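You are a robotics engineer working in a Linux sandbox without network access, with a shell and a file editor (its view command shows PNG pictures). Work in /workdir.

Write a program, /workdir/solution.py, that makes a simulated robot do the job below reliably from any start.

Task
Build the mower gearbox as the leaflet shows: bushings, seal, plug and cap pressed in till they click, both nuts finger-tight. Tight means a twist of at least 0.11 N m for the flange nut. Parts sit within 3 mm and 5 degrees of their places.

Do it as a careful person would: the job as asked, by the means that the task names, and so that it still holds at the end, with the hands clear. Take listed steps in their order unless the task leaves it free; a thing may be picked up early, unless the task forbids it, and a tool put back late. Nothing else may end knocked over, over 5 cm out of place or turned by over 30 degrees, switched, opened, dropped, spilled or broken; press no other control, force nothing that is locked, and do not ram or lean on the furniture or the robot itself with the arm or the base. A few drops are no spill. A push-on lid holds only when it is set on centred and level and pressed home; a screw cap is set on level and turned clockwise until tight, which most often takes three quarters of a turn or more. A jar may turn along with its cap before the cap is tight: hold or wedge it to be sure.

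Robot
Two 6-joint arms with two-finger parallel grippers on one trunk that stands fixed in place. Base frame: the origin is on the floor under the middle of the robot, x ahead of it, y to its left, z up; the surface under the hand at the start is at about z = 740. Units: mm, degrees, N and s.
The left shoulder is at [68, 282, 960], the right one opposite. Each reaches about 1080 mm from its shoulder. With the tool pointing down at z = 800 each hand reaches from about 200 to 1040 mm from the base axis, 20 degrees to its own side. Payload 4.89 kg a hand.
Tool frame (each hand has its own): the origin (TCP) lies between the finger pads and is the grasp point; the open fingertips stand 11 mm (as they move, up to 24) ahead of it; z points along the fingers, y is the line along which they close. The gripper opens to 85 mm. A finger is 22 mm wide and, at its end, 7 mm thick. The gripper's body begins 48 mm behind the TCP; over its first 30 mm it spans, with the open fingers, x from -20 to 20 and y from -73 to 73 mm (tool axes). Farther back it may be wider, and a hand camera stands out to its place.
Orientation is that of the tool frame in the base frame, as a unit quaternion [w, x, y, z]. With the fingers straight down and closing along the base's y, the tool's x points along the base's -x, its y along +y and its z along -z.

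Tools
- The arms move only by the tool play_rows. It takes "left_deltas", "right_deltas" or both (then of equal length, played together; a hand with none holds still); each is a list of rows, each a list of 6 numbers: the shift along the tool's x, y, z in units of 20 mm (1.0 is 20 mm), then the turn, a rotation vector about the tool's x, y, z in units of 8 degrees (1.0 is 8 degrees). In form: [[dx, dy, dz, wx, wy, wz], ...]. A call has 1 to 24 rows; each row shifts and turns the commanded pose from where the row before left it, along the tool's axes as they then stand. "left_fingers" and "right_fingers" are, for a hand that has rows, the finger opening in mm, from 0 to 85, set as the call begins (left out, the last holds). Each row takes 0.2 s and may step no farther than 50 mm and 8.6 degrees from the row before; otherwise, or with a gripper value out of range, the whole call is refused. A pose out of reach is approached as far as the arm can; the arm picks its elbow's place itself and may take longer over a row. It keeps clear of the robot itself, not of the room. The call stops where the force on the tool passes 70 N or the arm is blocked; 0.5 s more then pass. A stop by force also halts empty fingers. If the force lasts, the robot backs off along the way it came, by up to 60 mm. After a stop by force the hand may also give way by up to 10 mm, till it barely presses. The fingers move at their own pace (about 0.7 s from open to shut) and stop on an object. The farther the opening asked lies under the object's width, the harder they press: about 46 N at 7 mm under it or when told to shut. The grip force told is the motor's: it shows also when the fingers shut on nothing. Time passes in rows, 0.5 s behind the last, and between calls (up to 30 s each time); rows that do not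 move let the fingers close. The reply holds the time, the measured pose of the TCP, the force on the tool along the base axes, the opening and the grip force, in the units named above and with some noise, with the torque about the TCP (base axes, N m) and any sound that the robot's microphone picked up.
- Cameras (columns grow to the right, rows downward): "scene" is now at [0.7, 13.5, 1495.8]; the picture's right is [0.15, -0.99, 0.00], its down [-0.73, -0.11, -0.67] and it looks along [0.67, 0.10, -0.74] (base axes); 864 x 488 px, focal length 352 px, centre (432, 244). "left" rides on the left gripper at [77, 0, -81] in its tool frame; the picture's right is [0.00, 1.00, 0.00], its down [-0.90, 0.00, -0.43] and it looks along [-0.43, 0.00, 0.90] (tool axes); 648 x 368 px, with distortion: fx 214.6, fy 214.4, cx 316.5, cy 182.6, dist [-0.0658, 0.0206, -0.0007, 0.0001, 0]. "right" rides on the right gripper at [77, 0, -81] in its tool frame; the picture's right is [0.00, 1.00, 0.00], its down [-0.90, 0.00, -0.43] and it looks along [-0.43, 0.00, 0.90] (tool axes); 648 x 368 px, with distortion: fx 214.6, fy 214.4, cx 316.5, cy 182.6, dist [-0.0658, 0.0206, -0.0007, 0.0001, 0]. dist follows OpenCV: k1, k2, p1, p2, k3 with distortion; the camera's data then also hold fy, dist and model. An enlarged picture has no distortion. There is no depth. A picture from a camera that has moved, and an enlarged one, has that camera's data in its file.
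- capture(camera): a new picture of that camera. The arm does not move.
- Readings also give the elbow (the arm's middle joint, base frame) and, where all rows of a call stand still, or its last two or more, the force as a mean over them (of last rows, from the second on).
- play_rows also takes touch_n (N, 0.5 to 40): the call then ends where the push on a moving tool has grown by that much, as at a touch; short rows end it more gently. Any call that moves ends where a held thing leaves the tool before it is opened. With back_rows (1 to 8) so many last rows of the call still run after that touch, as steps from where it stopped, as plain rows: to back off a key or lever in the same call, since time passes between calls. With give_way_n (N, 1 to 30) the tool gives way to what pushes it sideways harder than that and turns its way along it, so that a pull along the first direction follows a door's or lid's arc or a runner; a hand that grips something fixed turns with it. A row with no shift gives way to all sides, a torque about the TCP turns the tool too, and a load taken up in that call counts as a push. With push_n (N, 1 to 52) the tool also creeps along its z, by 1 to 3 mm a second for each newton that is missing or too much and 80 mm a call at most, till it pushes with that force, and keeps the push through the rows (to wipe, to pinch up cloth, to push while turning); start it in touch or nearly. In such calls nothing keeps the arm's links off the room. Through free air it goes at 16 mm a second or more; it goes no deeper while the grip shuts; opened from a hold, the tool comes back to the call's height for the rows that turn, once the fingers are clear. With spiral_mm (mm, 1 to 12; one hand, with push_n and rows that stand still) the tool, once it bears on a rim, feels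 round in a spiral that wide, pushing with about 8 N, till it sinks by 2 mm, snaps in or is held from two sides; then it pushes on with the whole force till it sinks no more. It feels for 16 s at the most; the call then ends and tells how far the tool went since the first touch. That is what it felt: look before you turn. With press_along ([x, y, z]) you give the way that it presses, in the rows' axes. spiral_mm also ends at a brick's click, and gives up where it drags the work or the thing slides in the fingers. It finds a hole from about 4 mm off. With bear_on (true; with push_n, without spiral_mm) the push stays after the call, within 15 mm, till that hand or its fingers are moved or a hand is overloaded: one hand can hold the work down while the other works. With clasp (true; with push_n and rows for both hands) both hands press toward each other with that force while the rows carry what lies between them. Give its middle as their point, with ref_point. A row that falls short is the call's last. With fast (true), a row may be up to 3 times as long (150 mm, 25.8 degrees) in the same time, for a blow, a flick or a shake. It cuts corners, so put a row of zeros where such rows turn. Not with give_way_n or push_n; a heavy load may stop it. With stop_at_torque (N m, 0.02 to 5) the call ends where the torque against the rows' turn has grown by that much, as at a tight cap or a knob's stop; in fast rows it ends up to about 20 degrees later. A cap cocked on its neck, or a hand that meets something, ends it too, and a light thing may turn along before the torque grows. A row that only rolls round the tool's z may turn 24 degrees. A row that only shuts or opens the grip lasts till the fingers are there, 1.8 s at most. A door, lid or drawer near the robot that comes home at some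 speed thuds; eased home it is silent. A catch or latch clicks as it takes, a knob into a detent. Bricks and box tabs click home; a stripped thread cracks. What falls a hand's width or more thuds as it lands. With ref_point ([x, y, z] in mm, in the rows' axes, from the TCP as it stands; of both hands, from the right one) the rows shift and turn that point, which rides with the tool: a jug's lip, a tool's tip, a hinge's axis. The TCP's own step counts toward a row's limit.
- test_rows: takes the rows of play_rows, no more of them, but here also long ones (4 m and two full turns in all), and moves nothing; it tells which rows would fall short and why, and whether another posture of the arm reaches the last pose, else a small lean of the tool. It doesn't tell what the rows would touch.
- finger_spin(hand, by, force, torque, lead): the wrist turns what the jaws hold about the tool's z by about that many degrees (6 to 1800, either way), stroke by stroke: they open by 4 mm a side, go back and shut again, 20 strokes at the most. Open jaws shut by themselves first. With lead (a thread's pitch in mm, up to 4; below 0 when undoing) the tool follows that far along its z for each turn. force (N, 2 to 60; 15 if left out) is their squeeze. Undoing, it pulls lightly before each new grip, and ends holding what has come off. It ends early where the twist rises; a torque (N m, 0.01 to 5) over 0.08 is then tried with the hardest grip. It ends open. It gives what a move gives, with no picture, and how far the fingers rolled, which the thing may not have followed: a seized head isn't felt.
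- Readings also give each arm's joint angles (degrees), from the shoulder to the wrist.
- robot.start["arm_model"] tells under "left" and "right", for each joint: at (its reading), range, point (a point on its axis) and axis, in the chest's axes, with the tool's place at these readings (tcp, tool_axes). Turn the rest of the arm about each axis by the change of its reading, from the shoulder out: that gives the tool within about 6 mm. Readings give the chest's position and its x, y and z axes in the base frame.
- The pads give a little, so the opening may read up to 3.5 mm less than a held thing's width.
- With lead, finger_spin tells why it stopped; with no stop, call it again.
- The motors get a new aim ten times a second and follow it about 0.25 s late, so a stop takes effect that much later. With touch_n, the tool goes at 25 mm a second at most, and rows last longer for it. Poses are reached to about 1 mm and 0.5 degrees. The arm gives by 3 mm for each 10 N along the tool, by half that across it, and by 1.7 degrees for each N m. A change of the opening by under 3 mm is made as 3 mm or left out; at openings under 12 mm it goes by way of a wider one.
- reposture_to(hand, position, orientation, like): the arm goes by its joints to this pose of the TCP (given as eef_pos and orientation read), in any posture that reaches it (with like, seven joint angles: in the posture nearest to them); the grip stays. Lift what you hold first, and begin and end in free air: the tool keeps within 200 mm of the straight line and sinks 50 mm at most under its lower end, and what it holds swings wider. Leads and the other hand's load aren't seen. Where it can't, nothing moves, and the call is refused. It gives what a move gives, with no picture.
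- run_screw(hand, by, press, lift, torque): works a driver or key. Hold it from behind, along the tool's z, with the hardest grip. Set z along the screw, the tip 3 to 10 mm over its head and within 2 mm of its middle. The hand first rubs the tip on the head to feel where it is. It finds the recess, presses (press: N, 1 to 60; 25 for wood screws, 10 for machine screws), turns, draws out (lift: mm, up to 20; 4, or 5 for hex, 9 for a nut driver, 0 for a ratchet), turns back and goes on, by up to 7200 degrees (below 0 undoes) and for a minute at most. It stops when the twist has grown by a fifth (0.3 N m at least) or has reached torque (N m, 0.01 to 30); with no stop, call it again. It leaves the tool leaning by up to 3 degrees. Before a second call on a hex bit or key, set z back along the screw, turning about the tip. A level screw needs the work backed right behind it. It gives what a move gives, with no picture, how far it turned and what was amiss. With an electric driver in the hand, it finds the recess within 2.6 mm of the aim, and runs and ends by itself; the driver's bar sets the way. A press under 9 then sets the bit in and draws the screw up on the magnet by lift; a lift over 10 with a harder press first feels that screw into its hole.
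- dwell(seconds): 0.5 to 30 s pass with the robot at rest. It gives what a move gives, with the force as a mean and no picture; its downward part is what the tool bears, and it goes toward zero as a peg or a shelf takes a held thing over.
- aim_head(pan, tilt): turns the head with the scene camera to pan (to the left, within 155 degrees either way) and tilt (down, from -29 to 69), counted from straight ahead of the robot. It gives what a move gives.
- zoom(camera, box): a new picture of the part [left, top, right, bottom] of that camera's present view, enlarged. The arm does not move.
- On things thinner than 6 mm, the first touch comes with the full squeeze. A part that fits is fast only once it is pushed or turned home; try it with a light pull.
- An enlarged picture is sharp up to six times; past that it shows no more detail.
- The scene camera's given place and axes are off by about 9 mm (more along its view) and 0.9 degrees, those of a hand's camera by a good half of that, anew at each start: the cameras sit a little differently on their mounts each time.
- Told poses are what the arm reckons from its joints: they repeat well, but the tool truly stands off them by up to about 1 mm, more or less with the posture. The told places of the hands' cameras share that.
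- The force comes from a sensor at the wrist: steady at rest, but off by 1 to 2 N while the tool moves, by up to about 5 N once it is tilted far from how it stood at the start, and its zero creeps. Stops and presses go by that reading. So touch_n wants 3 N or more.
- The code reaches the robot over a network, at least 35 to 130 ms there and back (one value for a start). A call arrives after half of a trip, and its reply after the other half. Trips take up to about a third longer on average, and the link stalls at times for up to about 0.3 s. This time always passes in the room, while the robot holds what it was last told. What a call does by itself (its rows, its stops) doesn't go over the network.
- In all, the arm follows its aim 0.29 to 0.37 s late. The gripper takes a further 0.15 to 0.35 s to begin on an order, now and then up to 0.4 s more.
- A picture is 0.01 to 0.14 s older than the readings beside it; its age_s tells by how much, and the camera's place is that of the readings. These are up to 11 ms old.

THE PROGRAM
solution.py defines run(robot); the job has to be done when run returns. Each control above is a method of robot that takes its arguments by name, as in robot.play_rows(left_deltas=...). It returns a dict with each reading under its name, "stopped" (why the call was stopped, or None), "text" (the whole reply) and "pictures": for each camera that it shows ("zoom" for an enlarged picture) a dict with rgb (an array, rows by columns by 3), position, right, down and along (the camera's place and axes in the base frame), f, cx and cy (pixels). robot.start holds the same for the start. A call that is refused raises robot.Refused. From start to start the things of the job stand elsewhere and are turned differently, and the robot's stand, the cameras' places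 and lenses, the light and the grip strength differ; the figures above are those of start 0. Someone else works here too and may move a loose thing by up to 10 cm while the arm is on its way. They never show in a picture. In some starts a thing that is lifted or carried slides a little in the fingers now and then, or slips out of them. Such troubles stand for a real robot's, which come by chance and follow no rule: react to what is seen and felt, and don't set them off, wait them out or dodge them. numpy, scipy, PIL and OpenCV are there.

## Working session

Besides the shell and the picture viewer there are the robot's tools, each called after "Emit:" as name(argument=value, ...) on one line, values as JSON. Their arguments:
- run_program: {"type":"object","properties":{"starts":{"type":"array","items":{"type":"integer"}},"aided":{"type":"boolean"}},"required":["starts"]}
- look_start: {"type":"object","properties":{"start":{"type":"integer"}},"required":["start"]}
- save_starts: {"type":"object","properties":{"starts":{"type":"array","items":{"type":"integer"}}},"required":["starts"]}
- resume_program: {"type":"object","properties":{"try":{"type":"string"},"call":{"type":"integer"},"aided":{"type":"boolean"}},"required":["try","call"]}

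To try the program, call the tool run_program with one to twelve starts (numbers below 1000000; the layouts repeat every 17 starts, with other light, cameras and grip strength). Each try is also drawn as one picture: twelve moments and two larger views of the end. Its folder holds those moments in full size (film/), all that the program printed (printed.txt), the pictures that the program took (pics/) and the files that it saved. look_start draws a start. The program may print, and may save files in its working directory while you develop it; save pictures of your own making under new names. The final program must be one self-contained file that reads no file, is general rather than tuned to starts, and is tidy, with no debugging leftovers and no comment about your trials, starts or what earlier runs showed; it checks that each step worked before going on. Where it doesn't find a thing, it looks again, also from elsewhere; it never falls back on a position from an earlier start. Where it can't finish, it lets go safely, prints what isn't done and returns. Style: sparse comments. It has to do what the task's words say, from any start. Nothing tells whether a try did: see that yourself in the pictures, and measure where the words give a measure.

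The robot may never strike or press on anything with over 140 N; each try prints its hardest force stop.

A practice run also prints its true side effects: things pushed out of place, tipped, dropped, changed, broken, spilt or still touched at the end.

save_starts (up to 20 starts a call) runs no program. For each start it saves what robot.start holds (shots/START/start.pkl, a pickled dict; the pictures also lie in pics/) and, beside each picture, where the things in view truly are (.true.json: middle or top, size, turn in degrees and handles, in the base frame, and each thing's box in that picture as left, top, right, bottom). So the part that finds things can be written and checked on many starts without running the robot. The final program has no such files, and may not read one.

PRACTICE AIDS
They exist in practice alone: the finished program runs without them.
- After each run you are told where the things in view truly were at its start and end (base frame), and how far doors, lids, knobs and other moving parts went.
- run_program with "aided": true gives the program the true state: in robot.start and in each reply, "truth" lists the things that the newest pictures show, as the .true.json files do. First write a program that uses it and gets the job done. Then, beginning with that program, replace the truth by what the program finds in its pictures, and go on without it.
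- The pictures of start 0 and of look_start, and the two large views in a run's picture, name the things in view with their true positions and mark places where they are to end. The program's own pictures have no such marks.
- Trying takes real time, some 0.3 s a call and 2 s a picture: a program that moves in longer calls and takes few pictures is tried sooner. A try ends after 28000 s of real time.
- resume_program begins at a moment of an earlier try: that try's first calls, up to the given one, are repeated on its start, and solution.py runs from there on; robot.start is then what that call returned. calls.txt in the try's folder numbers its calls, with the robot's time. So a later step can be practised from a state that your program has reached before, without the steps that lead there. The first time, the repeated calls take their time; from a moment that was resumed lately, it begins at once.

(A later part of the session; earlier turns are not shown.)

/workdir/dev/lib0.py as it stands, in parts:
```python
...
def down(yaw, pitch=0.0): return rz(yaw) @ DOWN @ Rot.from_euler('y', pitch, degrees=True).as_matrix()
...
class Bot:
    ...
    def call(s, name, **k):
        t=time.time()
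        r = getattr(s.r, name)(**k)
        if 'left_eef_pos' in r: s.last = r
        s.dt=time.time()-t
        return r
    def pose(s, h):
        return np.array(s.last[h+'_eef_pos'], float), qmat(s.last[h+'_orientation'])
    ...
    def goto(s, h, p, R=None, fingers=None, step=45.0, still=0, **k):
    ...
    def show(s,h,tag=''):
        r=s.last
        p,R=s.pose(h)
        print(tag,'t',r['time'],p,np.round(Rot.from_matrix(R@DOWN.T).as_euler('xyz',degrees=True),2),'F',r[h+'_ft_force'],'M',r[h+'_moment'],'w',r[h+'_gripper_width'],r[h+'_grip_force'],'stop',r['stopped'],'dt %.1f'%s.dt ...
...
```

```bash
cd /workdir; ls -la --time-style=full-iso runs/*start5 runs/*start7 | grep -E "solution|film.png"; cut -c1-260 runs/*start5/printed.txt
```

```text
-rw-r--r-- 1 agent agent  1550519 1970-01-01 00:00:00.000000000 +0000 film.png
-rw-r--r-- 1 agent agent     3875 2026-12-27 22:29:34.284403238 +0000 solution.py
-rw-r--r-- 1 agent agent  1593496 1970-01-01 00:00:00.000000000 +0000 film.png
-rw-r--r-- 1 agent agent     3875 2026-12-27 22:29:38.196208586 +0000 solution.py
 t 4.0 [694.9  49.7 900.3] [0.11 0.11 0.  ] F [-0.4, 0.0, 0.3] M [-0.01, -0.06, -0.01] w 85.1 0.1 stop None dt 5.5 []
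[0, 0, 0](0, 0, 0) t 5.0 [694.8  49.8 900.2] [0. 0. 0.] F [-0.5, -0.2, 0.5] M [0.01, -0.06, 0.0] w 85.1 0.0 stop None dt 2.0 []
[0, 0, 0](0, 0, 0) t 6.0 [694.8  49.9 900.2] [0. 0. 0.] F [-0.2, 0.2, 0.4] M [-0.04, -0.02, 0.0] w 85.1 0.1 stop None dt 2.1 []
[0.3, 0, 0](0, 0, 0) t 7.0 [695.7  50.2 900. ] [0. 0. 0.] F [-0.4, -0.3, 0.5] M [0.04, -0.05, 0.0] w 85.1 0.0 stop None dt 2.8 []
[0.3, 0, 0](0, 0, 0) t 8.0 [695.7  50.2 899.9] [0. 0. 0.] F [-0.5, -0.1, 0.4] M [0.01, -0.06, 0.0] w 85.1 0.1 stop None dt 1.9 []
[0.3, 0, 0](0, 0, 0) t 9.0 [695.7  50.2 900. ] [0. 0. 0.] F [-0.4, -0.2, 0.2] M [0.04, -0.05, 0.01] w 85.1 0.0 stop None dt 2.3 []
[0.3, 0, 0](0, 0, 0) t 10.1 [695.7  50.2 900. ] [0. 0. 0.] F [-0.5, -0.2, 0.4] M [0.02, -0.06, 0.0] w 85.1 0.0 stop None dt 2.2 []
[0.3, 0, 0](0, 0, 0) t 11.1 [696.9  50.4 899.9] [0. 0. 0.] F [-0.6, -0.3, 0.4] M [0.03, -0.07, -0.01] w 85.1 0.0 stop None dt 1.9 []
[-0.3, 0, 0](0, 0, 0) t 12.1 [696.8  50.3 899.9] [0. 0. 0.] F [-0.5, -0.3, 0.4] M [0.04, -0.06, -0.01] w 85.1 0.0 stop None dt 2.8 []
[-0.3, 0, 0](0, 0, 0) t 13.1 [695.9  50.  900. ] [0. 0. 0.] F [-0.5, -0.1, 0.5] M [0.02, -0.05, -0.02] w 85.1 0.1 stop None dt 1.9 []
[-0.3, 0, 0](0, 0, 0) t 14.1 [695.9  50.1 900.1] [0. 0. 0.] F [-0.1, -0.1, 0.7] M [0.02, 0.0, -0.02] w 85.1 0.0 stop None dt 2.2 []
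[-0.3, 0, 0](0, 0, 0) t 15.1 [695.9  50.1 900.1] [0. 0. 0.] F [-0.2, -0.1, 0.7] M [0.01, -0.01, -0.02] w 85.1 0.1 stop None dt 2.3 []
[-0.3, 0, 0](0, 0, 0) t 16.1 [694.6  49.9 900.2] [0. 0. 0.] F [-0.2, 0.2, 0.9] M [-0.04, -0.01, -0.01] w 85.1 0.1 stop None dt 2.2 []
[0, 0.3, 0](0, 0, 0) t 17.1 [694.8  51.1 899.9] [0. 0. 0.] F [-0.1, 0.0, 0.7] M [0.0, -0.02, -0.02] w 85.1 0.1 stop None dt 2.4 []
[0, 0.3, 0](0, 0, 0) t 18.1 [694.8  51.  899.9] [0. 0. 0.] F [-0.1, -0.1, 0.8] M [0.01, -0.01, -0.01] w 85.1 0.0 stop None dt 3.3 []
[0, 0.3, 0](0, 0, 0) t 19.1 [694.8  51.  899.9] [0. 0. 0.] F [-0.3, -0.2, 0.7] M [0.03, -0.04, -0.02] w 85.1 0.2 stop None dt 2.5 []
[0, -0.3, 0](0, 0, 0) t 20.1 [694.8  51.  899.9] [0. 0. 0.] F [-0.1, -0.2, 0.8] M [0.03, -0.01, -0.02] w 85.1 0.1 stop None dt 2.4 []
[0, -0.3, 0](0, 0, 0) t 21.1 [694.8  51.  899.9] [0. 0. 0.] F [0.1, -0.5, 0.3] M [0.08, 0.02, -0.02] w 85.1 0.1 stop None dt 2.4 []
[0, -0.3, 0](0, 0, 0) t 22.1 [694.8  51.  899.9] [0. 0. 0.] F [0.1, -0.1, 0.6] M [0.01, 0.02, -0.03] w 85.1 0.0 stop None dt 2.5 []
[1, 0, 0](0, 0, 0) t 23.1 [695.6  50.1 899.9] [0. 0. 0.] F [0.2, -0.1, 0.7] M [0.01, 0.03, -0.01] w 85.1 0.0 stop None dt 2.7 []
[1, 0, 0](0, 0, 0) t 24.1 [696.7  50.3 900.1] [0. 0. 0.] F [-0.4, -0.3, 0.4] M [0.03, -0.05, -0.01] w 85.1 0.0 stop None dt 2.1 []
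[-1, 0, 0](0, 0, 0) t 25.1 [695.9  50.  900. ] [0. 0. 0.] F [0.1, 0.0, 0.3] M [0.01, 0.0, -0.01] w 85.1 0.1 stop None dt 2.0 []
[-1, 0, 0](0, 0, 0) t 26.1 [694.7  49.9 900.1] [0. 0. 0.] F [0.5, 0.1, 0.0] M [-0.01, 0.07, -0.01] w 85.1 0.0 stop None dt 2.0 []
[0, 0, -5](0, 0, 0) t 27.1 [694.8  50.9 895.2] [0. 0. 0.] F [0.1, 0.2, 0.5] M [-0.02, 0.01, -0.02] w 85.1 0.0 stop None dt 2.0 []
[0, 0, -5](0, 0, 0) t 28.1 [694.8  50.4 890.4] [0. 0. 0.] F [-0.1, 0.0, 0.5] M [0.0, 0.01, -0.01] w 85.1 0.1 stop None dt 2.2 []
[0, 0, 5](0, 0, 0) t 29.1 [694.6  50.1 895. ] [0. 0. 0.] F [-0.1, -0.4, -0.2] M [0.06, 0.01, -0.03] w 85.1 0.0 stop None dt 2.2 []
[0, 0, 5](0, 0, 0) t 30.1 [694.8  50.3 900. ] [0. 0. 0.] F [0.3, -0.2, 0.0] M [0.04, 0.05, -0.03] w 85.1 0.1 stop None dt 1.8 []
[0, 0, 0](0, 0, 0.3) t 31.1 [694.7  50.3 900. ] [0. 0. 0.] F [0.0, -0.1, -0.1] M [0.02, 0.01, -0.03] w 85.1 0.0 stop None dt 1.9 []
[0, 0, 0](0, 0, 0.3) t 32.1 [694.7  50.3 899.9] [ 0.    0.   -0.46] F [-0.2, 0.0, 0.2] M [-0.01, -0.01, -0.03] w 85.1 0.1 stop None dt 1.8 []
[0, 0, 0](0, 0, 0.3) t 33.1 [694.7  50.3 899.9] [ 0.    0.   -0.46] F [0.1, -0.1, 0.0] M [0.01, 0.02, -0.02] w 85.1 0.0 stop None dt 1.6 []
[0, 0, 0](0, 0.2, 0) t 34.1 [694.7  50.3 899.9] [ 0.    0.   -0.46] F [-0.3, -0.2, -0.1] M [0.01, -0.02, -0.03] w 85.1 0.1 stop None dt 2.1 []
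[0, 0, 0](0, 0.2, 0) t 35.1 [694.9  50.3 900. ] [-0.12  0.46 -1.03] F [-0.1, 0.1, 0.2] M [-0.03, -0.01, -0.01] w 85.1 0.1 stop None dt 1.8 []
[0, 0, 0](0, 0.2, 0) t 36.1 [694.8  50.3 899.9] [-0.12  0.46 -1.03] F [-0.2, -0.2, 0.1] M [0.01, -0.02, -0.01] w 85.1 0.0 stop None dt 1.7 []
{'stopped': None, 'text': 'left hand would fall short: row 1 (row 1: joint 3 at its end (1 is at the shoulder); short by 210.0 mm and 0.0 degrees; no clear posture reaches the last pose from here)', 'left hand would fall short': 'row 1 (row 1: joint 3 at its e
view t 37.9 [771.8  51.  885.3] [0.11 0.23 0.  ] F [-0.3, 0.0, 0.1] M [0.0, -0.02, 0.0] w 85.1 0.0 stop None dt 3.1 []
view t 39.9 [695.9  49.6 884.9] [0.11 0.11 0.  ] F [0.2, -0.1, 0.1] M [0.03, 0.03, -0.01] w 85.1 0.1 stop None dt 2.8 []
view t 42.1 [694.4  49.9 974.7] [0. 0. 0.] F [-0.2, 0.1, 0.1] M [-0.02, -0.01, -0.02] w 85.1 0.0 stop None dt 3.9 []
view t 45.3 [714.7  84.1 885.1] [6.00e-02 1.00e-01 6.01e+01] F [-0.3, 0.0, 0.8] M [0.0, -0.05, 0.0] w 85.1 0.0 stop None dt 5.1 []
view t 48.5 [675.4  84.8 884.8] [-4.1000e-01  3.0000e-02  1.2025e+02] F [0.0, 0.1, 0.3] M [0.02, 0.02, -0.01] w 85.1 0.1 stop None dt 4.4 []
view t 51.8 [683.7  71.7 884.9] [  0.18   0.27 157.04] F [-0.5, 0.0, 0.2] M [-0.01, -0.03, -0.03] w 85.1 0.0 stop None dt 2.2 []
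view t 53.1 [683.7  71.7 884.9] [  0.18   0.27 157.04] F [-0.4, -0.2, 0.2] M [0.01, -0.03, -0.03] w 85.1 0.1 stop None dt 1.8 []
view t 58.7 [632.6  50.7 855.6] [ -0.04 -34.8    0.13] F [1.0, -0.6, 0.8] M [0.08, 0.2, 0.07] w 85.1 0.2 stop None dt 7.9 []
view t 62.4 [758.5  50.6 867.6] [-0.13 29.55 -0.03] F [-0.6, 0.0, 0.3] M [0.02, -0.07, -0.03] w 85.1 0.0 stop None dt 6.5 []
view t 66.7 [696.3 -36.5 878.1] [  0.25 -35.08  89.75] F [0.7, 1.3, 0.8] M [-0.15, 0.12, 0.0] w 85.1 0.1 stop None dt 8.5 []
```

```bash
cd /workdir; cat dev/lib0.py > solution.py; cat >> solution.py <<'EOF'
def run(robot):
    b=Bot(robot); h='left'
    rng=np.random.default_rng(int(robot.start['left_eef_pos'][0]*10))
    yaw=rng.choice([0,0,35,-50])
    b.goto(h,[650,200,900],down(yaw)); b.show(h)
    cum=np.zeros(3); R=down(yaw); log=[]
    seq=[[0.15,0,0]]*14+[[-0.15,0,0]]*14+[[0,0.2,0]]*8+[[0,0,-0.3]]*8+[list(rng.normal(size=3)*3) for i in range(16)]
    for d in seq:
        cum+=d
        b.call('play_rows',left_deltas=[[*map(float,R.T@np.array(d)/20),0,0,0]])
        log.append([*cum,*b.pose(h)[0],*b.last['left_orientation'],*b.last['left_joint angles']])
    np.save('log.npy',np.array(log))
EOF
```

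```text
(no output)
```

Emit:
run_program(starts=[1,2,3,4,6,8], aided=true)

```text
start 1: the program ran to its end; ended at 58 s after 61 calls; force stops 0; side effects: none; picture: runs/005_start1/film.png
truly, at the start (base frame, mm): gear case middle [770.0, 197.0, 775.0], turned -8.0 degrees; input shaft middle [940.0, 239.0, 786.0], turned 115.0 degrees; idler shaft middle [875.0, 365.0, 773.0], turned -90.0 degrees; cluster gear middle [612.0, -50.0, 756.0], turned 87.0 degrees; output gear middle [918.0, 146.0, 784.0], turned 172.0 degrees; dowel pin middle [676.0, 434.0, 750.0], turned -66.0 degrees; dowel pin middle [873.0, 521.0, 750.0], turned 109.0 degrees; gear cover middle [831.0, -147.0, 762.0], turned -128.0 degrees; drive pulley middle [707.0, 342.0, 747.0], turned -56.0 degrees; bronze bushing middle [796.0, 508.0, 746.0], turned -159.0 degrees; bronze bushing middle [731.0, 74.0, 746.0], turned -107.0 degrees; bronze bushing middle [826.0, 116.0, 746.0], turned 75.0 degrees; flange nut middle [686.0, -255.0, 746.0], turned -176.0 degrees; flange nut middle [779.0, 28.0, 746.0], turned -4.0 degrees; oil seal middle [937.0, 66.0, 744.0], turned 156.0 degrees; vent plug middle [721.0, 116.0, 749.0], turned 81.0 degrees
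truly, at the end (base frame, mm): gear case middle [770.0, 197.0, 775.0], turned -8.0 degrees; input shaft middle [940.0, 239.0, 786.0], turned 115.0 degrees; idler shaft middle [875.0, 365.0, 773.0], turned -90.0 degrees; cluster gear middle [612.0, -50.0, 756.0], turned 87.0 degrees; output gear middle [918.0, 146.0, 784.0], turned 172.0 degrees; dowel pin middle [676.0, 434.0, 750.0], turned -66.0 degrees; dowel pin middle [873.0, 521.0, 750.0], turned 109.0 degrees; gear cover middle [831.0, -147.0, 762.0], turned -128.0 degrees; drive pulley middle [707.0, 342.0, 747.0], turned -56.0 degrees; bronze bushing middle [796.0, 508.0, 746.0], turned -159.0 degrees; bronze bushing middle [731.0, 74.0, 746.0], turned -107.0 degrees; bronze bushing middle [826.0, 116.0, 746.0], turned 75.0 degrees; flange nut middle [686.0, -255.0, 746.0], turned -176.0 degrees; flange nut middle [779.0, 28.0, 746.0], turned -4.0 degrees; oil seal middle [937.0, 66.0, 744.0], turned 156.0 degrees; vent plug middle [721.0, 116.0, 749.0], turned 81.0 degrees
 t 2.1 [650.1 199.2 900. ] [  0.21   0.35 -50.05] F [-0.8, -0.3, 0.1] M [0.02, -0.1, 0.0] w 85.3 0.1 stop None dt 3.8 []

start 2: the program ran to its end; ended at 57 s after 61 calls; force stops 0; side effects: none; picture: runs/005_start2/film.png
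truly, at the start (base frame, mm): gear case middle [855.0, -20.0, 775.0], turned -97.0 degrees; input shaft middle [550.0, 166.0, 786.0], turned -18.0 degrees; idler shaft middle [875.0, 215.0, 773.0], turned -90.0 degrees; cluster gear middle [670.0, -135.0, 756.0], turned 32.0 degrees; output gear middle [680.0, 117.0, 784.0], turned 129.0 degrees; dowel pin middle [722.0, 213.0, 750.0], turned 7.0 degrees; dowel pin middle [773.0, 138.0, 750.0], turned -45.0 degrees; gear cover middle [823.0, -266.0, 762.0], turned 90.0 degrees; drive pulley middle [792.0, 363.0, 747.0], turned 113.0 degrees; bronze bushing middle [937.0, 218.0, 746.0], turned -78.0 degrees; bronze bushing middle [522.0, 54.0, 746.0], turned 39.0 degrees; bronze bushing middle [985.0, 271.0, 746.0], turned -138.0 degrees; flange nut middle [550.0, -288.0, 746.0], turned -126.0 degrees; flange nut middle [684.0, -274.0, 746.0], turned 21.0 degrees; oil seal middle [604.0, -209.0, 744.0], turned -17.0 degrees; vent plug middle [666.0, -1.0, 749.0], turned -105.0 degrees
truly, at the end (base frame, mm): gear case middle [855.0, -20.0, 775.0], turned -97.0 degrees; input shaft middle [550.0, 166.0, 786.0], turned -18.0 degrees; idler shaft middle [875.0, 215.0, 773.0], turned -90.0 degrees; cluster gear middle [670.0, -135.0, 756.0], turned 32.0 degrees; output gear middle [680.0, 117.0, 784.0], turned 129.0 degrees; dowel pin middle [722.0, 213.0, 750.0], turned 7.0 degrees; dowel pin middle [773.0, 138.0, 750.0], turned -45.0 degrees; gear cover middle [823.0, -266.0, 762.0], turned 90.0 degrees; drive pulley middle [792.0, 363.0, 747.0], turned 113.0 degrees; bronze bushing middle [937.0, 218.0, 746.0], turned -78.0 degrees; bronze bushing middle [522.0, 54.0, 746.0], turned 39.0 degrees; bronze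 bushing middle [985.0, 271.0, 746.0], turned -138.0 degrees; flange nut middle [550.0, -288.0, 746.0], turned -126.0 degrees; flange nut middle [684.0, -274.0, 746.0], turned 21.0 degrees; oil seal middle [604.0, -209.0, 744.0], turned -17.0 degrees; vent plug middle [666.0, -1.0, 749.0], turned -105.0 degrees
 t 1.7 [649.9 200.4 899.5] [ 0.22 -0.07 34.91] F [0.4, 0.1, 1.1] M [-0.04, 0.06, 0.01] w 85.2 0.1 stop None dt 2.9 []

start 3: the program ran to its end; ended at 58 s after 61 calls; force stops 0; side effects: none; picture: runs/005_start3/film.png
truly, at the start (base frame, mm): gear case middle [608.0, 101.0, 775.0], turned -3.0 degrees; input shaft middle [907.0, 491.0, 786.0], turned -28.0 degrees; idler shaft middle [875.0, 365.0, 773.0], turned -90.0 degrees; cluster gear middle [738.0, -52.0, 756.0], turned -171.0 degrees; output gear middle [798.0, 82.0, 784.0], turned 149.0 degrees; dowel pin middle [865.0, 242.0, 750.0], turned -105.0 degrees; dowel pin middle [925.0, 87.0, 750.0], turned -58.0 degrees; gear cover middle [840.0, -126.0, 762.0], turned 81.0 degrees; drive pulley middle [734.0, 296.0, 747.0], turned 45.0 degrees; bronze bushing middle [654.0, 448.0, 746.0], turned 37.0 degrees; bronze bushing middle [728.0, 179.0, 746.0], turned -73.0 degrees; bronze bushing middle [734.0, 435.0, 746.0], turned -145.0 degrees; flange nut middle [877.0, 102.0, 746.0], turned 69.0 degrees; flange nut middle [671.0, -131.0, 746.0], turned -66.0 degrees; oil seal middle [859.0, 179.0, 744.0], turned -130.0 degrees; vent plug middle [742.0, -215.0, 749.0], turned -38.0 degrees
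truly, at the end (base frame, mm): gear case middle [608.0, 101.0, 775.0], turned -3.0 degrees; input shaft middle [907.0, 491.0, 786.0], turned -28.0 degrees; idler shaft middle [875.0, 365.0, 773.0], turned -90.0 degrees; cluster gear middle [738.0, -52.0, 756.0], turned -171.0 degrees; output gear middle [798.0, 82.0, 784.0], turned 149.0 degrees; dowel pin middle [865.0, 242.0, 750.0], turned -105.0 degrees; dowel pin middle [925.0, 87.0, 750.0], turned -58.0 degrees; gear cover middle [840.0, -126.0, 762.0], turned 81.0 degrees; drive pulley middle [734.0, 296.0, 747.0], turned 45.0 degrees; bronze bushing middle [654.0, 448.0, 746.0], turned 37.0 degrees; bronze bushing middle [728.0, 179.0, 746.0], turned -73.0 degrees; bronze bushing middle [734.0, 435.0, 746.0], turned -145.0 degrees; flange nut middle [877.0, 102.0, 746.0], turned 69.0 degrees; flange nut middle [671.0, -131.0, 746.0], turned -66.0 degrees; oil seal middle [859.0, 179.0, 744.0], turned -130.0 degrees; vent plug middle [742.0, -215.0, 749.0], turned -38.0 degrees
 t 2.4 [649.4 200.4 899.5] [ -0.05   0.1  -49.9 ] F [0.0, 0.5, 0.4] M [-0.07, 0.01, 0.01] w 85.1 0.0 stop None dt 4.2 []

start 4: the program ran to its end; ended at 59 s after 61 calls; force stops 0; side effects: none; picture: runs/005_start4/film.png
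truly, at the start (base frame, mm): gear case middle [688.0, -42.0, 775.0], turned -95.0 degrees; input shaft middle [783.0, 91.0, 786.0], turned 67.0 degrees; idler shaft middle [825.0, 215.0, 773.0], turned -90.0 degrees; cluster gear middle [545.0, 53.0, 756.0], turned 60.0 degrees; output gear middle [889.0, 314.0, 784.0], turned -117.0 degrees; dowel pin middle [877.0, 22.0, 750.0], turned -85.0 degrees; dowel pin middle [792.0, -42.0, 750.0], turned -143.0 degrees; gear cover middle [670.0, -354.0, 762.0], turned -102.0 degrees; drive pulley middle [793.0, 12.0, 747.0], turned -172.0 degrees; bronze bushing middle [648.0, 118.0, 746.0], turned 153.0 degrees; bronze bushing middle [618.0, 210.0, 746.0], turned 87.0 degrees; bronze bushing middle [542.0, -88.0, 746.0], turned -150.0 degrees; flange nut middle [766.0, -365.0, 746.0], turned -119.0 degrees; flange nut middle [465.0, -27.0, 746.0], turned -2.0 degrees; oil seal middle [776.0, -81.0, 744.0], turned 21.0 degrees; vent plug middle [633.0, -165.0, 749.0], turned -179.0 degrees
truly, at the end (base frame, mm): gear case middle [688.0, -42.0, 775.0], turned -95.0 degrees; input shaft middle [783.0, 91.0, 786.0], turned 67.0 degrees; idler shaft middle [825.0, 215.0, 773.0], turned -90.0 degrees; cluster gear middle [545.0, 53.0, 756.0], turned 60.0 degrees; output gear middle [889.0, 314.0, 784.0], turned -117.0 degrees; dowel pin middle [877.0, 22.0, 750.0], turned -85.0 degrees; dowel pin middle [792.0, -42.0, 750.0], turned -143.0 degrees; gear cover middle [670.0, -354.0, 762.0], turned -102.0 degrees; drive pulley middle [793.0, 12.0, 747.0], turned -172.0 degrees; bronze bushing middle [648.0, 118.0, 746.0], turned 153.0 degrees; bronze bushing middle [618.0, 210.0, 746.0], turned 87.0 degrees; bronze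 bushing middle [542.0, -88.0, 746.0], turned -150.0 degrees; flange nut middle [766.0, -365.0, 746.0], turned -119.0 degrees; flange nut middle [465.0, -27.0, 746.0], turned -2.0 degrees; oil seal middle [776.0, -81.0, 744.0], turned 21.0 degrees; vent plug middle [633.0, -165.0, 749.0], turned -179.0 degrees
 t 2.1 [650.3 200.1 900.2] [ -0.15   0.06 -49.9 ] F [-0.2, -0.3, -0.1] M [0.05, -0.02, 0.01] w 85.2 0.0 stop None dt 5.3 []

start 6: the program ran to its end; ended at 59 s after 61 calls; force stops 0; side effects: none; picture: runs/005_start6/film.png
truly, at the start (base frame, mm): gear case middle [425.0, 143.0, 775.0], turned 116.0 degrees; input shaft middle [787.0, 340.0, 786.0], turned -35.0 degrees; idler shaft middle [725.0, 315.0, 773.0], turned -90.0 degrees; cluster gear middle [761.0, -154.0, 756.0], turned 12.0 degrees; output gear middle [595.0, 113.0, 784.0], turned -121.0 degrees; dowel pin middle [591.0, 485.0, 750.0], turned 9.0 degrees; dowel pin middle [582.0, 250.0, 750.0], turned -167.0 degrees; gear cover middle [479.0, -206.0, 762.0], turned 54.0 degrees; drive pulley middle [467.0, 341.0, 747.0], turned -43.0 degrees; bronze bushing middle [552.0, 484.0, 746.0], turned -125.0 degrees; bronze bushing middle [638.0, -35.0, 746.0], turned 142.0 degrees; bronze bushing middle [682.0, 121.0, 746.0], turned -14.0 degrees; flange nut middle [626.0, 19.0, 746.0], turned -15.0 degrees; flange nut middle [567.0, -1.0, 746.0], turned -144.0 degrees; oil seal middle [637.0, 137.0, 744.0], turned 88.0 degrees; vent plug middle [685.0, 162.0, 749.0], turned -4.0 degrees
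truly, at the end (base frame, mm): gear case middle [425.0, 143.0, 775.0], turned 116.0 degrees; input shaft middle [787.0, 340.0, 786.0], turned -35.0 degrees; idler shaft middle [725.0, 315.0, 773.0], turned -90.0 degrees; cluster gear middle [761.0, -154.0, 756.0], turned 12.0 degrees; output gear middle [595.0, 113.0, 784.0], turned -121.0 degrees; dowel pin middle [591.0, 485.0, 750.0], turned 9.0 degrees; dowel pin middle [582.0, 250.0, 750.0], turned -167.0 degrees; gear cover middle [479.0, -206.0, 762.0], turned 54.0 degrees; drive pulley middle [467.0, 341.0, 747.0], turned -43.0 degrees; bronze bushing middle [552.0, 484.0, 746.0], turned -125.0 degrees; bronze bushing middle [638.0, -35.0, 746.0], turned 142.0 degrees; bronze bushing middle [682.0, 121.0, 746.0], turned -14.0 degrees; flange nut middle [626.0, 19.0, 746.0], turned -15.0 degrees; flange nut middle [567.0, -1.0, 746.0], turned -144.0 degrees; oil seal middle [637.0, 137.0, 744.0], turned 88.0 degrees; vent plug middle [685.0, 162.0, 749.0], turned -4.0 degrees
 t 3.0 [649.4 200.5 900.1] [0. 0. 0.] F [-0.2, 0.1, 0.4] M [-0.02, -0.03, 0.0] w 85.2 0.1 stop None dt 5.4 []

start 8: the program ran to its end; ended at 63 s after 61 calls; force stops 0; side effects: none; picture: runs/005_start8/film.png
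truly, at the start (base frame, mm): gear case middle [865.0, 212.0, 775.0], turned -3.0 degrees; input shaft middle [990.0, 301.0, 786.0], turned 70.0 degrees; idler shaft middle [925.0, 365.0, 773.0], turned -90.0 degrees; cluster gear middle [784.0, 112.0, 756.0], turned -63.0 degrees; output gear middle [671.0, 326.0, 784.0], turned -137.0 degrees; dowel pin middle [828.0, 275.0, 750.0], turned -83.0 degrees; dowel pin middle [775.0, 341.0, 750.0], turned -102.0 degrees; gear cover middle [917.0, -4.0, 762.0], turned -96.0 degrees; drive pulley middle [758.0, 447.0, 747.0], turned -140.0 degrees; bronze bushing middle [807.0, 30.0, 746.0], turned -25.0 degrees; bronze bushing middle [586.0, 437.0, 746.0], turned -74.0 degrees; bronze bushing middle [993.0, 216.0, 746.0], turned 43.0 degrees; flange nut middle [662.0, 256.0, 746.0], turned -133.0 degrees; flange nut middle [674.0, -106.0, 746.0], turned 90.0 degrees; oil seal middle [628.0, 22.0, 744.0], turned 7.0 degrees; push cap middle [738.0, 317.0, 746.0], turned 21.0 degrees
truly, at the end (base frame, mm): gear case middle [865.0, 212.0, 775.0], turned -3.0 degrees; input shaft middle [990.0, 301.0, 786.0], turned 70.0 degrees; idler shaft middle [925.0, 365.0, 773.0], turned -90.0 degrees; cluster gear middle [784.0, 112.0, 756.0], turned -63.0 degrees; output gear middle [671.0, 326.0, 784.0], turned -137.0 degrees; dowel pin middle [828.0, 275.0, 750.0], turned -83.0 degrees; dowel pin middle [775.0, 341.0, 750.0], turned -102.0 degrees; gear cover middle [917.0, -4.0, 762.0], turned -96.0 degrees; drive pulley middle [758.0, 447.0, 747.0], turned -140.0 degrees; bronze bushing middle [807.0, 30.0, 746.0], turned -25.0 degrees; bronze bushing middle [586.0, 437.0, 746.0], turned -74.0 degrees; bronze bushing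 middle [993.0, 216.0, 746.0], turned 43.0 degrees; flange nut middle [662.0, 256.0, 746.0], turned -133.0 degrees; flange nut middle [674.0, -106.0, 746.0], turned 90.0 degrees; oil seal middle [628.0, 22.0, 744.0], turned 7.0 degrees; push cap middle [738.0, 317.0, 746.0], turned 21.0 degrees
 t 3.0 [649.9 201.8 900.3] [0. 0. 0.] F [-0.3, 0.2, -0.3] M [-0.01, -0.05, 0.01] w 85.1 0.0 stop None dt 8.1 []
```

```bash
cd /workdir; ls -la --time-style=full-iso runs/005*/ | grep -E "solution|log.npy"; python3 - <<'EOF'
import numpy as np, glob
np.set_printoptions(suppress=True,precision=2,linewidth=200)
L=[np.load(f) for f in sorted(glob.glob('runs/005*/log.npy'))]
print(np.hstack([L[0][:,:3]]+[l[:,3:6]-[650,200,900] for l in L[:4]])[:44])
print(np.hstack([l[:,3:6]-[650,200,900]-l[:,:3] for l in L[:3]]+[L[0][:,3:6]])[44:])
EOF
```

```text
-rw-r--r--  1 agent agent    8288 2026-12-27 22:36:34.846088707 +0000 log.npy
-rw-r--r--  1 agent agent    2973 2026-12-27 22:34:32.055579180 +0000 solution.py
-rw-r--r--  1 agent agent    8288 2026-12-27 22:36:27.634377119 +0000 log.npy
-rw-r--r--  1 agent agent    2973 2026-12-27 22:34:29.439603379 +0000 solution.py
-rw-r--r--  1 agent agent    8288 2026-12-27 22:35:52.301152476 +0000 log.npy
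-rw-r--r--  1 agent agent    2973 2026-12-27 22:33:42.586166747 +0000 solution.py
-rw-r--r--  1 agent agent    8288 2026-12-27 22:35:47.186348768 +0000 log.npy
-rw-r--r--  1 agent agent    2973 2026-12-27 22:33:42.893688077 +0000 solution.py
-rw-r--r--  1 agent agent    8288 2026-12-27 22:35:42.541548196 +0000 log.npy
-rw-r--r--  1 agent agent    2973 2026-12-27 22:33:39.696745860 +0000 solution.py
-rw-r--r--  1 agent agent    8288 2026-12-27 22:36:04.629162094 +0000 log.npy
-rw-r--r--  1 agent agent    2973 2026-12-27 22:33:42.805057973 +0000 solution.py
[[ 0.15  0.    0.   -0.1  -0.3  -0.3  -0.3   0.5  -0.3  -0.7   0.3  -0.6   0.4   0.3   0.4 ]
 [ 0.3   0.    0.   -0.1  -0.3  -0.2  -0.3   0.5  -0.2  -0.7   0.3  -0.5   0.4   0.3   0.3 ]
 [ 0.45  0.    0.    0.9   0.2  -0.2   0.4   0.4  -0.2  -0.7   0.3  -0.5   0.3   0.3   0.3 ]
 [ 0.6   0.    0.    0.9   0.2  -0.1   0.4   0.3  -0.1   0.3   0.3  -0.8   0.4   0.3   0.3 ]
 [ 0.75  0.    0.    0.9   0.2  -0.2   0.4   0.3  -0.1   0.2   0.2  -0.7   0.4   0.3   0.3 ]
 [ 0.9   0.    0.    0.9   0.2  -0.1   0.4   0.3  -0.1   0.2   0.2  -0.7   1.1   0.4   0.3 ]
 [ 1.05  0.    0.    0.9   0.2  -0.1   0.4   0.3  -0.1   0.2   0.2  -0.7   1.    0.4   0.3 ]
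 [ 1.2   0.    0.    0.9   0.2  -0.2   0.4   0.3  -0.1   0.2   0.2  -0.7   1.1   0.4   0.3 ]
 [ 1.35  0.    0.    0.9   0.2  -0.2   1.4   0.3  -0.2   0.9   0.1  -0.3   1.    0.4   0.3 ]
 [ 1.5   0.    0.    1.6   0.1  -0.4   1.4   0.3  -0.2   0.9   0.   -0.2   1.    0.4   0.3 ]
 [ 1.65  0.    0.    1.6   0.   -0.3   1.4   0.3  -0.2   0.9   0.   -0.3   1.    0.4   0.3 ]
 [ 1.8   0.    0.    1.5   0.   -0.3   1.4   0.3  -0.2   0.9   0.   -0.2   1.    0.4   0.3 ]
 [ 1.95  0.    0.    1.5   0.   -0.3   1.4   0.3  -0.2   0.9   0.   -0.3   2.1   0.5   0.5 ]
 [ 2.1   0.    0.    1.6   0.   -0.3   1.4   0.3  -0.2   1.9   0.4  -0.4   2.1   0.4   0.5 ]
 [ 1.95  0.    0.    1.6   0.   -0.3   1.4   0.3  -0.2   1.9   0.4  -0.4   2.1   0.4   0.5 ]
 [ 1.8   0.    0.    1.5   0.   -0.3   1.4   0.3  -0.2   1.9   0.3  -0.4   2.1   0.4   0.5 ]
 [ 1.65  0.    0.    1.5   0.   -0.3   1.4   0.3  -0.2   0.7   0.2  -0.4   2.1   0.4   0.5 ]
 [ 1.5   0.    0.    1.5   0.   -0.3   1.4   0.3  -0.2   0.7   0.2  -0.5   1.2   0.4   0.4 ]
 [ 1.35  0.    0.    1.5   0.   -0.3   1.4   0.3  -0.2   0.7   0.2  -0.5   1.2   0.4   0.3 ]
 [ 1.2   0.    0.    1.6   0.   -0.3   1.4   0.3  -0.2   0.7   0.2  -0.5   1.2   0.4   0.3 ]
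 [ 1.05  0.    0.    1.6   0.   -0.3   1.4   0.3  -0.2   0.7   0.2  -0.5   1.2   0.4   0.3 ]
 [ 0.9   0.    0.    1.6   0.   -0.3   0.4   0.6  -0.2   0.7   0.2  -0.5   1.2   0.4   0.3 ]
 [ 0.75  0.    0.    0.5   0.   -0.3   0.4   0.6  -0.2   0.7   0.2  -0.5   1.2   0.4   0.3 ]
 [ 0.6   0.    0.    0.5   0.1  -0.4   0.4   0.6  -0.2  -0.1   0.1  -0.6   1.2   0.4   0.3 ]
 [ 0.45  0.    0.    0.5   0.   -0.4   0.4   0.6  -0.2   0.    0.2  -0.8  -0.1   0.4   0.7 ]
 [ 0.3   0.    0.    0.5   0.   -0.4   0.4   0.6  -0.2   0.    0.2  -0.7   0.    0.4   0.6 ]
 [ 0.15  0.    0.    0.5   0.   -0.4   0.4   0.6  -0.2   0.    0.2  -0.7   0.    0.4   0.6 ]
 [ 0.    0.    0.    0.5   0.   -0.4   0.4   0.6  -0.2   0.    0.2  -0.7  -0.1   0.4   0.6 ]
 [ 0.    0.2   0.    0.4   0.8  -0.2  -0.5   0.   -0.2   0.    0.2  -0.7   0.    0.4   0.7 ]
 [ 0.    0.4   0.    0.4   0.8  -0.2  -0.5   0.1  -0.2   0.    0.2  -0.7  -0.1   0.4   0.6 ]
 [ 0.    0.6   0.    0.4   0.8  -0.2  -0.5   0.1  -0.2  -0.8   1.1  -0.4   0.    0.4   0.7 ]
 [ 0.    0.8   0.    0.4   0.8  -0.2  -0.5   1.5  -0.2  -0.7   1.1  -0.4  -0.1   0.4   0.6 ]
 [ 0.    1.    0.    0.4   0.8  -0.2  -0.4   1.4  -0.2  -0.8   1.1  -0.4   0.4   1.3   0.4 ]
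 [ 0.    1.2   0.    0.1   2.   -0.4  -0.5   1.4  -0.2  -0.7   1.1  -0.4   0.4   1.3   0.3 ]
 [ 0.    1.4   0.    0.1   2.   -0.4  -0.4   1.4  -0.2  -1.1   1.9  -0.3   0.4   1.3   0.3 ]
 [ 0.    1.6   0.    0.1   2.   -0.4  -0.4   2.2  -0.2  -1.1   1.9  -0.3   0.4   1.3   0.3 ]
 [ 0.    1.6  -0.3   0.1   2.   -0.4  -0.4   2.2  -0.2  -1.1   1.9  -0.3   0.4   1.3   0.3 ]
 [ 0.    1.6  -0.6   0.1   2.   -0.4  -0.4   2.2  -0.2  -1.1   1.9  -0.3  -0.8   1.3  -0.3 ]
 [ 0.    1.6  -0.9   0.    1.8  -1.4  -0.3   2.3  -1.2  -1.    2.   -1.4  -0.7   1.3  -0.4 ]
 [ 0.    1.6  -1.2   0.    1.8  -1.4  -0.3   2.3  -1.2  -1.    2.1  -1.3  -0.7   1.3  -0.3 ]
 [ 0.    1.6  -1.5   0.    1.8  -1.4  -0.3   2.3  -1.2  -1.    2.1  -1.3  -0.5   1.4  -1.4 ]
 [ 0.    1.6  -1.8   0.    2.   -2.4  -0.4   2.3  -2.4  -1.2   1.9  -2.4  -0.5   1.4  -1.3 ]
 [ 0.    1.6  -2.1   0.    2.   -2.4  -0.4   2.3  -2.4  -1.2   1.9  -2.4  -0.5   1.4  -1.3 ]
 [ 0.    1.6  -2.4   0.    2.   -2.4  -0.4   2.3  -2.4  -1.2   1.9  -2.4  -0.4   1.5  -2.3 ]]
[[ -0.26   0.61   0.27  -0.29   0.36  -0.22  -1.11   0.37  -0.09 650.2  201.   896.9 ]
 [ -0.69   0.81  -0.23  -0.07   0.15   0.27  -0.96   0.38  -0.36 646.7  203.9  892.9 ]
 [ -0.59   0.2    0.25  -0.47   0.22  -0.23  -0.75   0.16  -0.14 646.5  205.7  886.8 ]
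 [ -0.2    0.65   0.27  -0.37   0.34   0.05  -1.     0.31  -0.25 645.1  198.7  886.9 ]
 [ -0.43   0.25  -0.2   -0.33  -0.12  -0.2   -0.95   0.2   -0.26 638.7  197.5  887.4 ]
 [ -0.65   0.04   0.29  -0.28   0.     0.16  -0.41   0.28  -0.01 636.7  195.9  891.8 ]
 [ -0.19   0.2    0.15  -0.73   0.2   -0.04  -0.83   0.01  -0.49 634.   194.2  889.7 ]
 [  0.22   0.74  -0.52  -0.36   0.44   0.06  -0.72   0.2   -0.09 634.1  194.6  891.6 ]
 [ -0.57   0.81  -0.24  -0.31   0.22  -0.24  -0.58   0.44  -0.5  639.5  200.2  895.8 ]
 [ -1.02   0.08  -0.27  -0.49   0.64  -0.58  -1.05   0.47  -0.36 637.6  207.3  895.5 ]
 [ -0.41   0.61   0.24  -1.02   0.47   0.01  -0.54   0.22  -0.15 638.1  205.4  897.6 ]
 [ -0.09   0.76   0.33  -0.3    0.81  -0.11  -0.42   0.49  -0.64 639.   211.2  891.6 ]
 [ -0.5    0.1    0.44  -0.61   0.64   0.26  -1.11   0.49   0.07 640.8  206.2  891.8 ]
 [ -0.43   0.42  -0.19  -0.3    0.19   0.16  -0.49   0.9   -0.29 642.5  203.6  896.1 ]
 [ -0.32   0.7   -0.36  -0.84   0.73  -0.15  -0.82   0.55  -0.25 638.5  207.3  897.8 ]
 [ -0.71   0.88   0.03  -0.24   0.9   -0.26  -1.02   0.75  -0.23 644.   208.4  900.4 ]]
```

```bash
cd /workdir; ls runs; cat > /tmp/a.py <<'EOF'
import pickle, numpy as np, cv2
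V=pickle.load(open('runs/004_start5/views.pkl','rb'))
def warp(p,z,c,yaw,s=6,W=200,H=100):
    u=np.array([np.cos(np.radians(yaw)),np.sin(np.radians(yaw)),0]); v=np.cross([0,0,1],u)
    a,b=np.meshgrid(np.arange(-W/2,W/2,1/s),-np.arange(-H/2,H/2,1/s))
    X=np.array([*c,z])+a[...,None]*u+b[...,None]*v-p['position']
    d=X@p['along']; 
    im=cv2.remap(p['rgb'],(p['cx']+p['f']*(X@p['right'])/d).astype('f4'),(p['cy']+p['f']*(X@p['down'])/d).astype('f4'),cv2.INTER_CUBIC)[...,::-1].copy()
    for k in range(-100,100,10):
        cv2.line(im,(int((k+W/2)*s),0),(int((k+W/2)*s),12),(0,255,0)); cv2.putText(im,str(k),(int((k+W/2)*s)-10,26),0,0.4,(0,255,0))
        cv2.line(im,(0,int((H/2-k)*s)),(12,int((H/2-k)*s)),(0,255,0)); cv2.putText(im,str(k),(14,int((H/2-k)*s)+4),0,0.4,(0,255,0))
    return im
a=warp(V[0][1],764,[695,50],-90)
b=np.hstack([V[22][1]['rgb'],V[23][1]['rgb']])[:,:1200,::-1]
cv2.imwrite('/tmp/m0.png',np.vstack([a,b]))
EOF
python3 /tmp/a.py
```

```text
001_start0
003_start0
004_start5
004_start7
005_start1
005_start2
005_start3
005_start4
005_start6
005_start8
```

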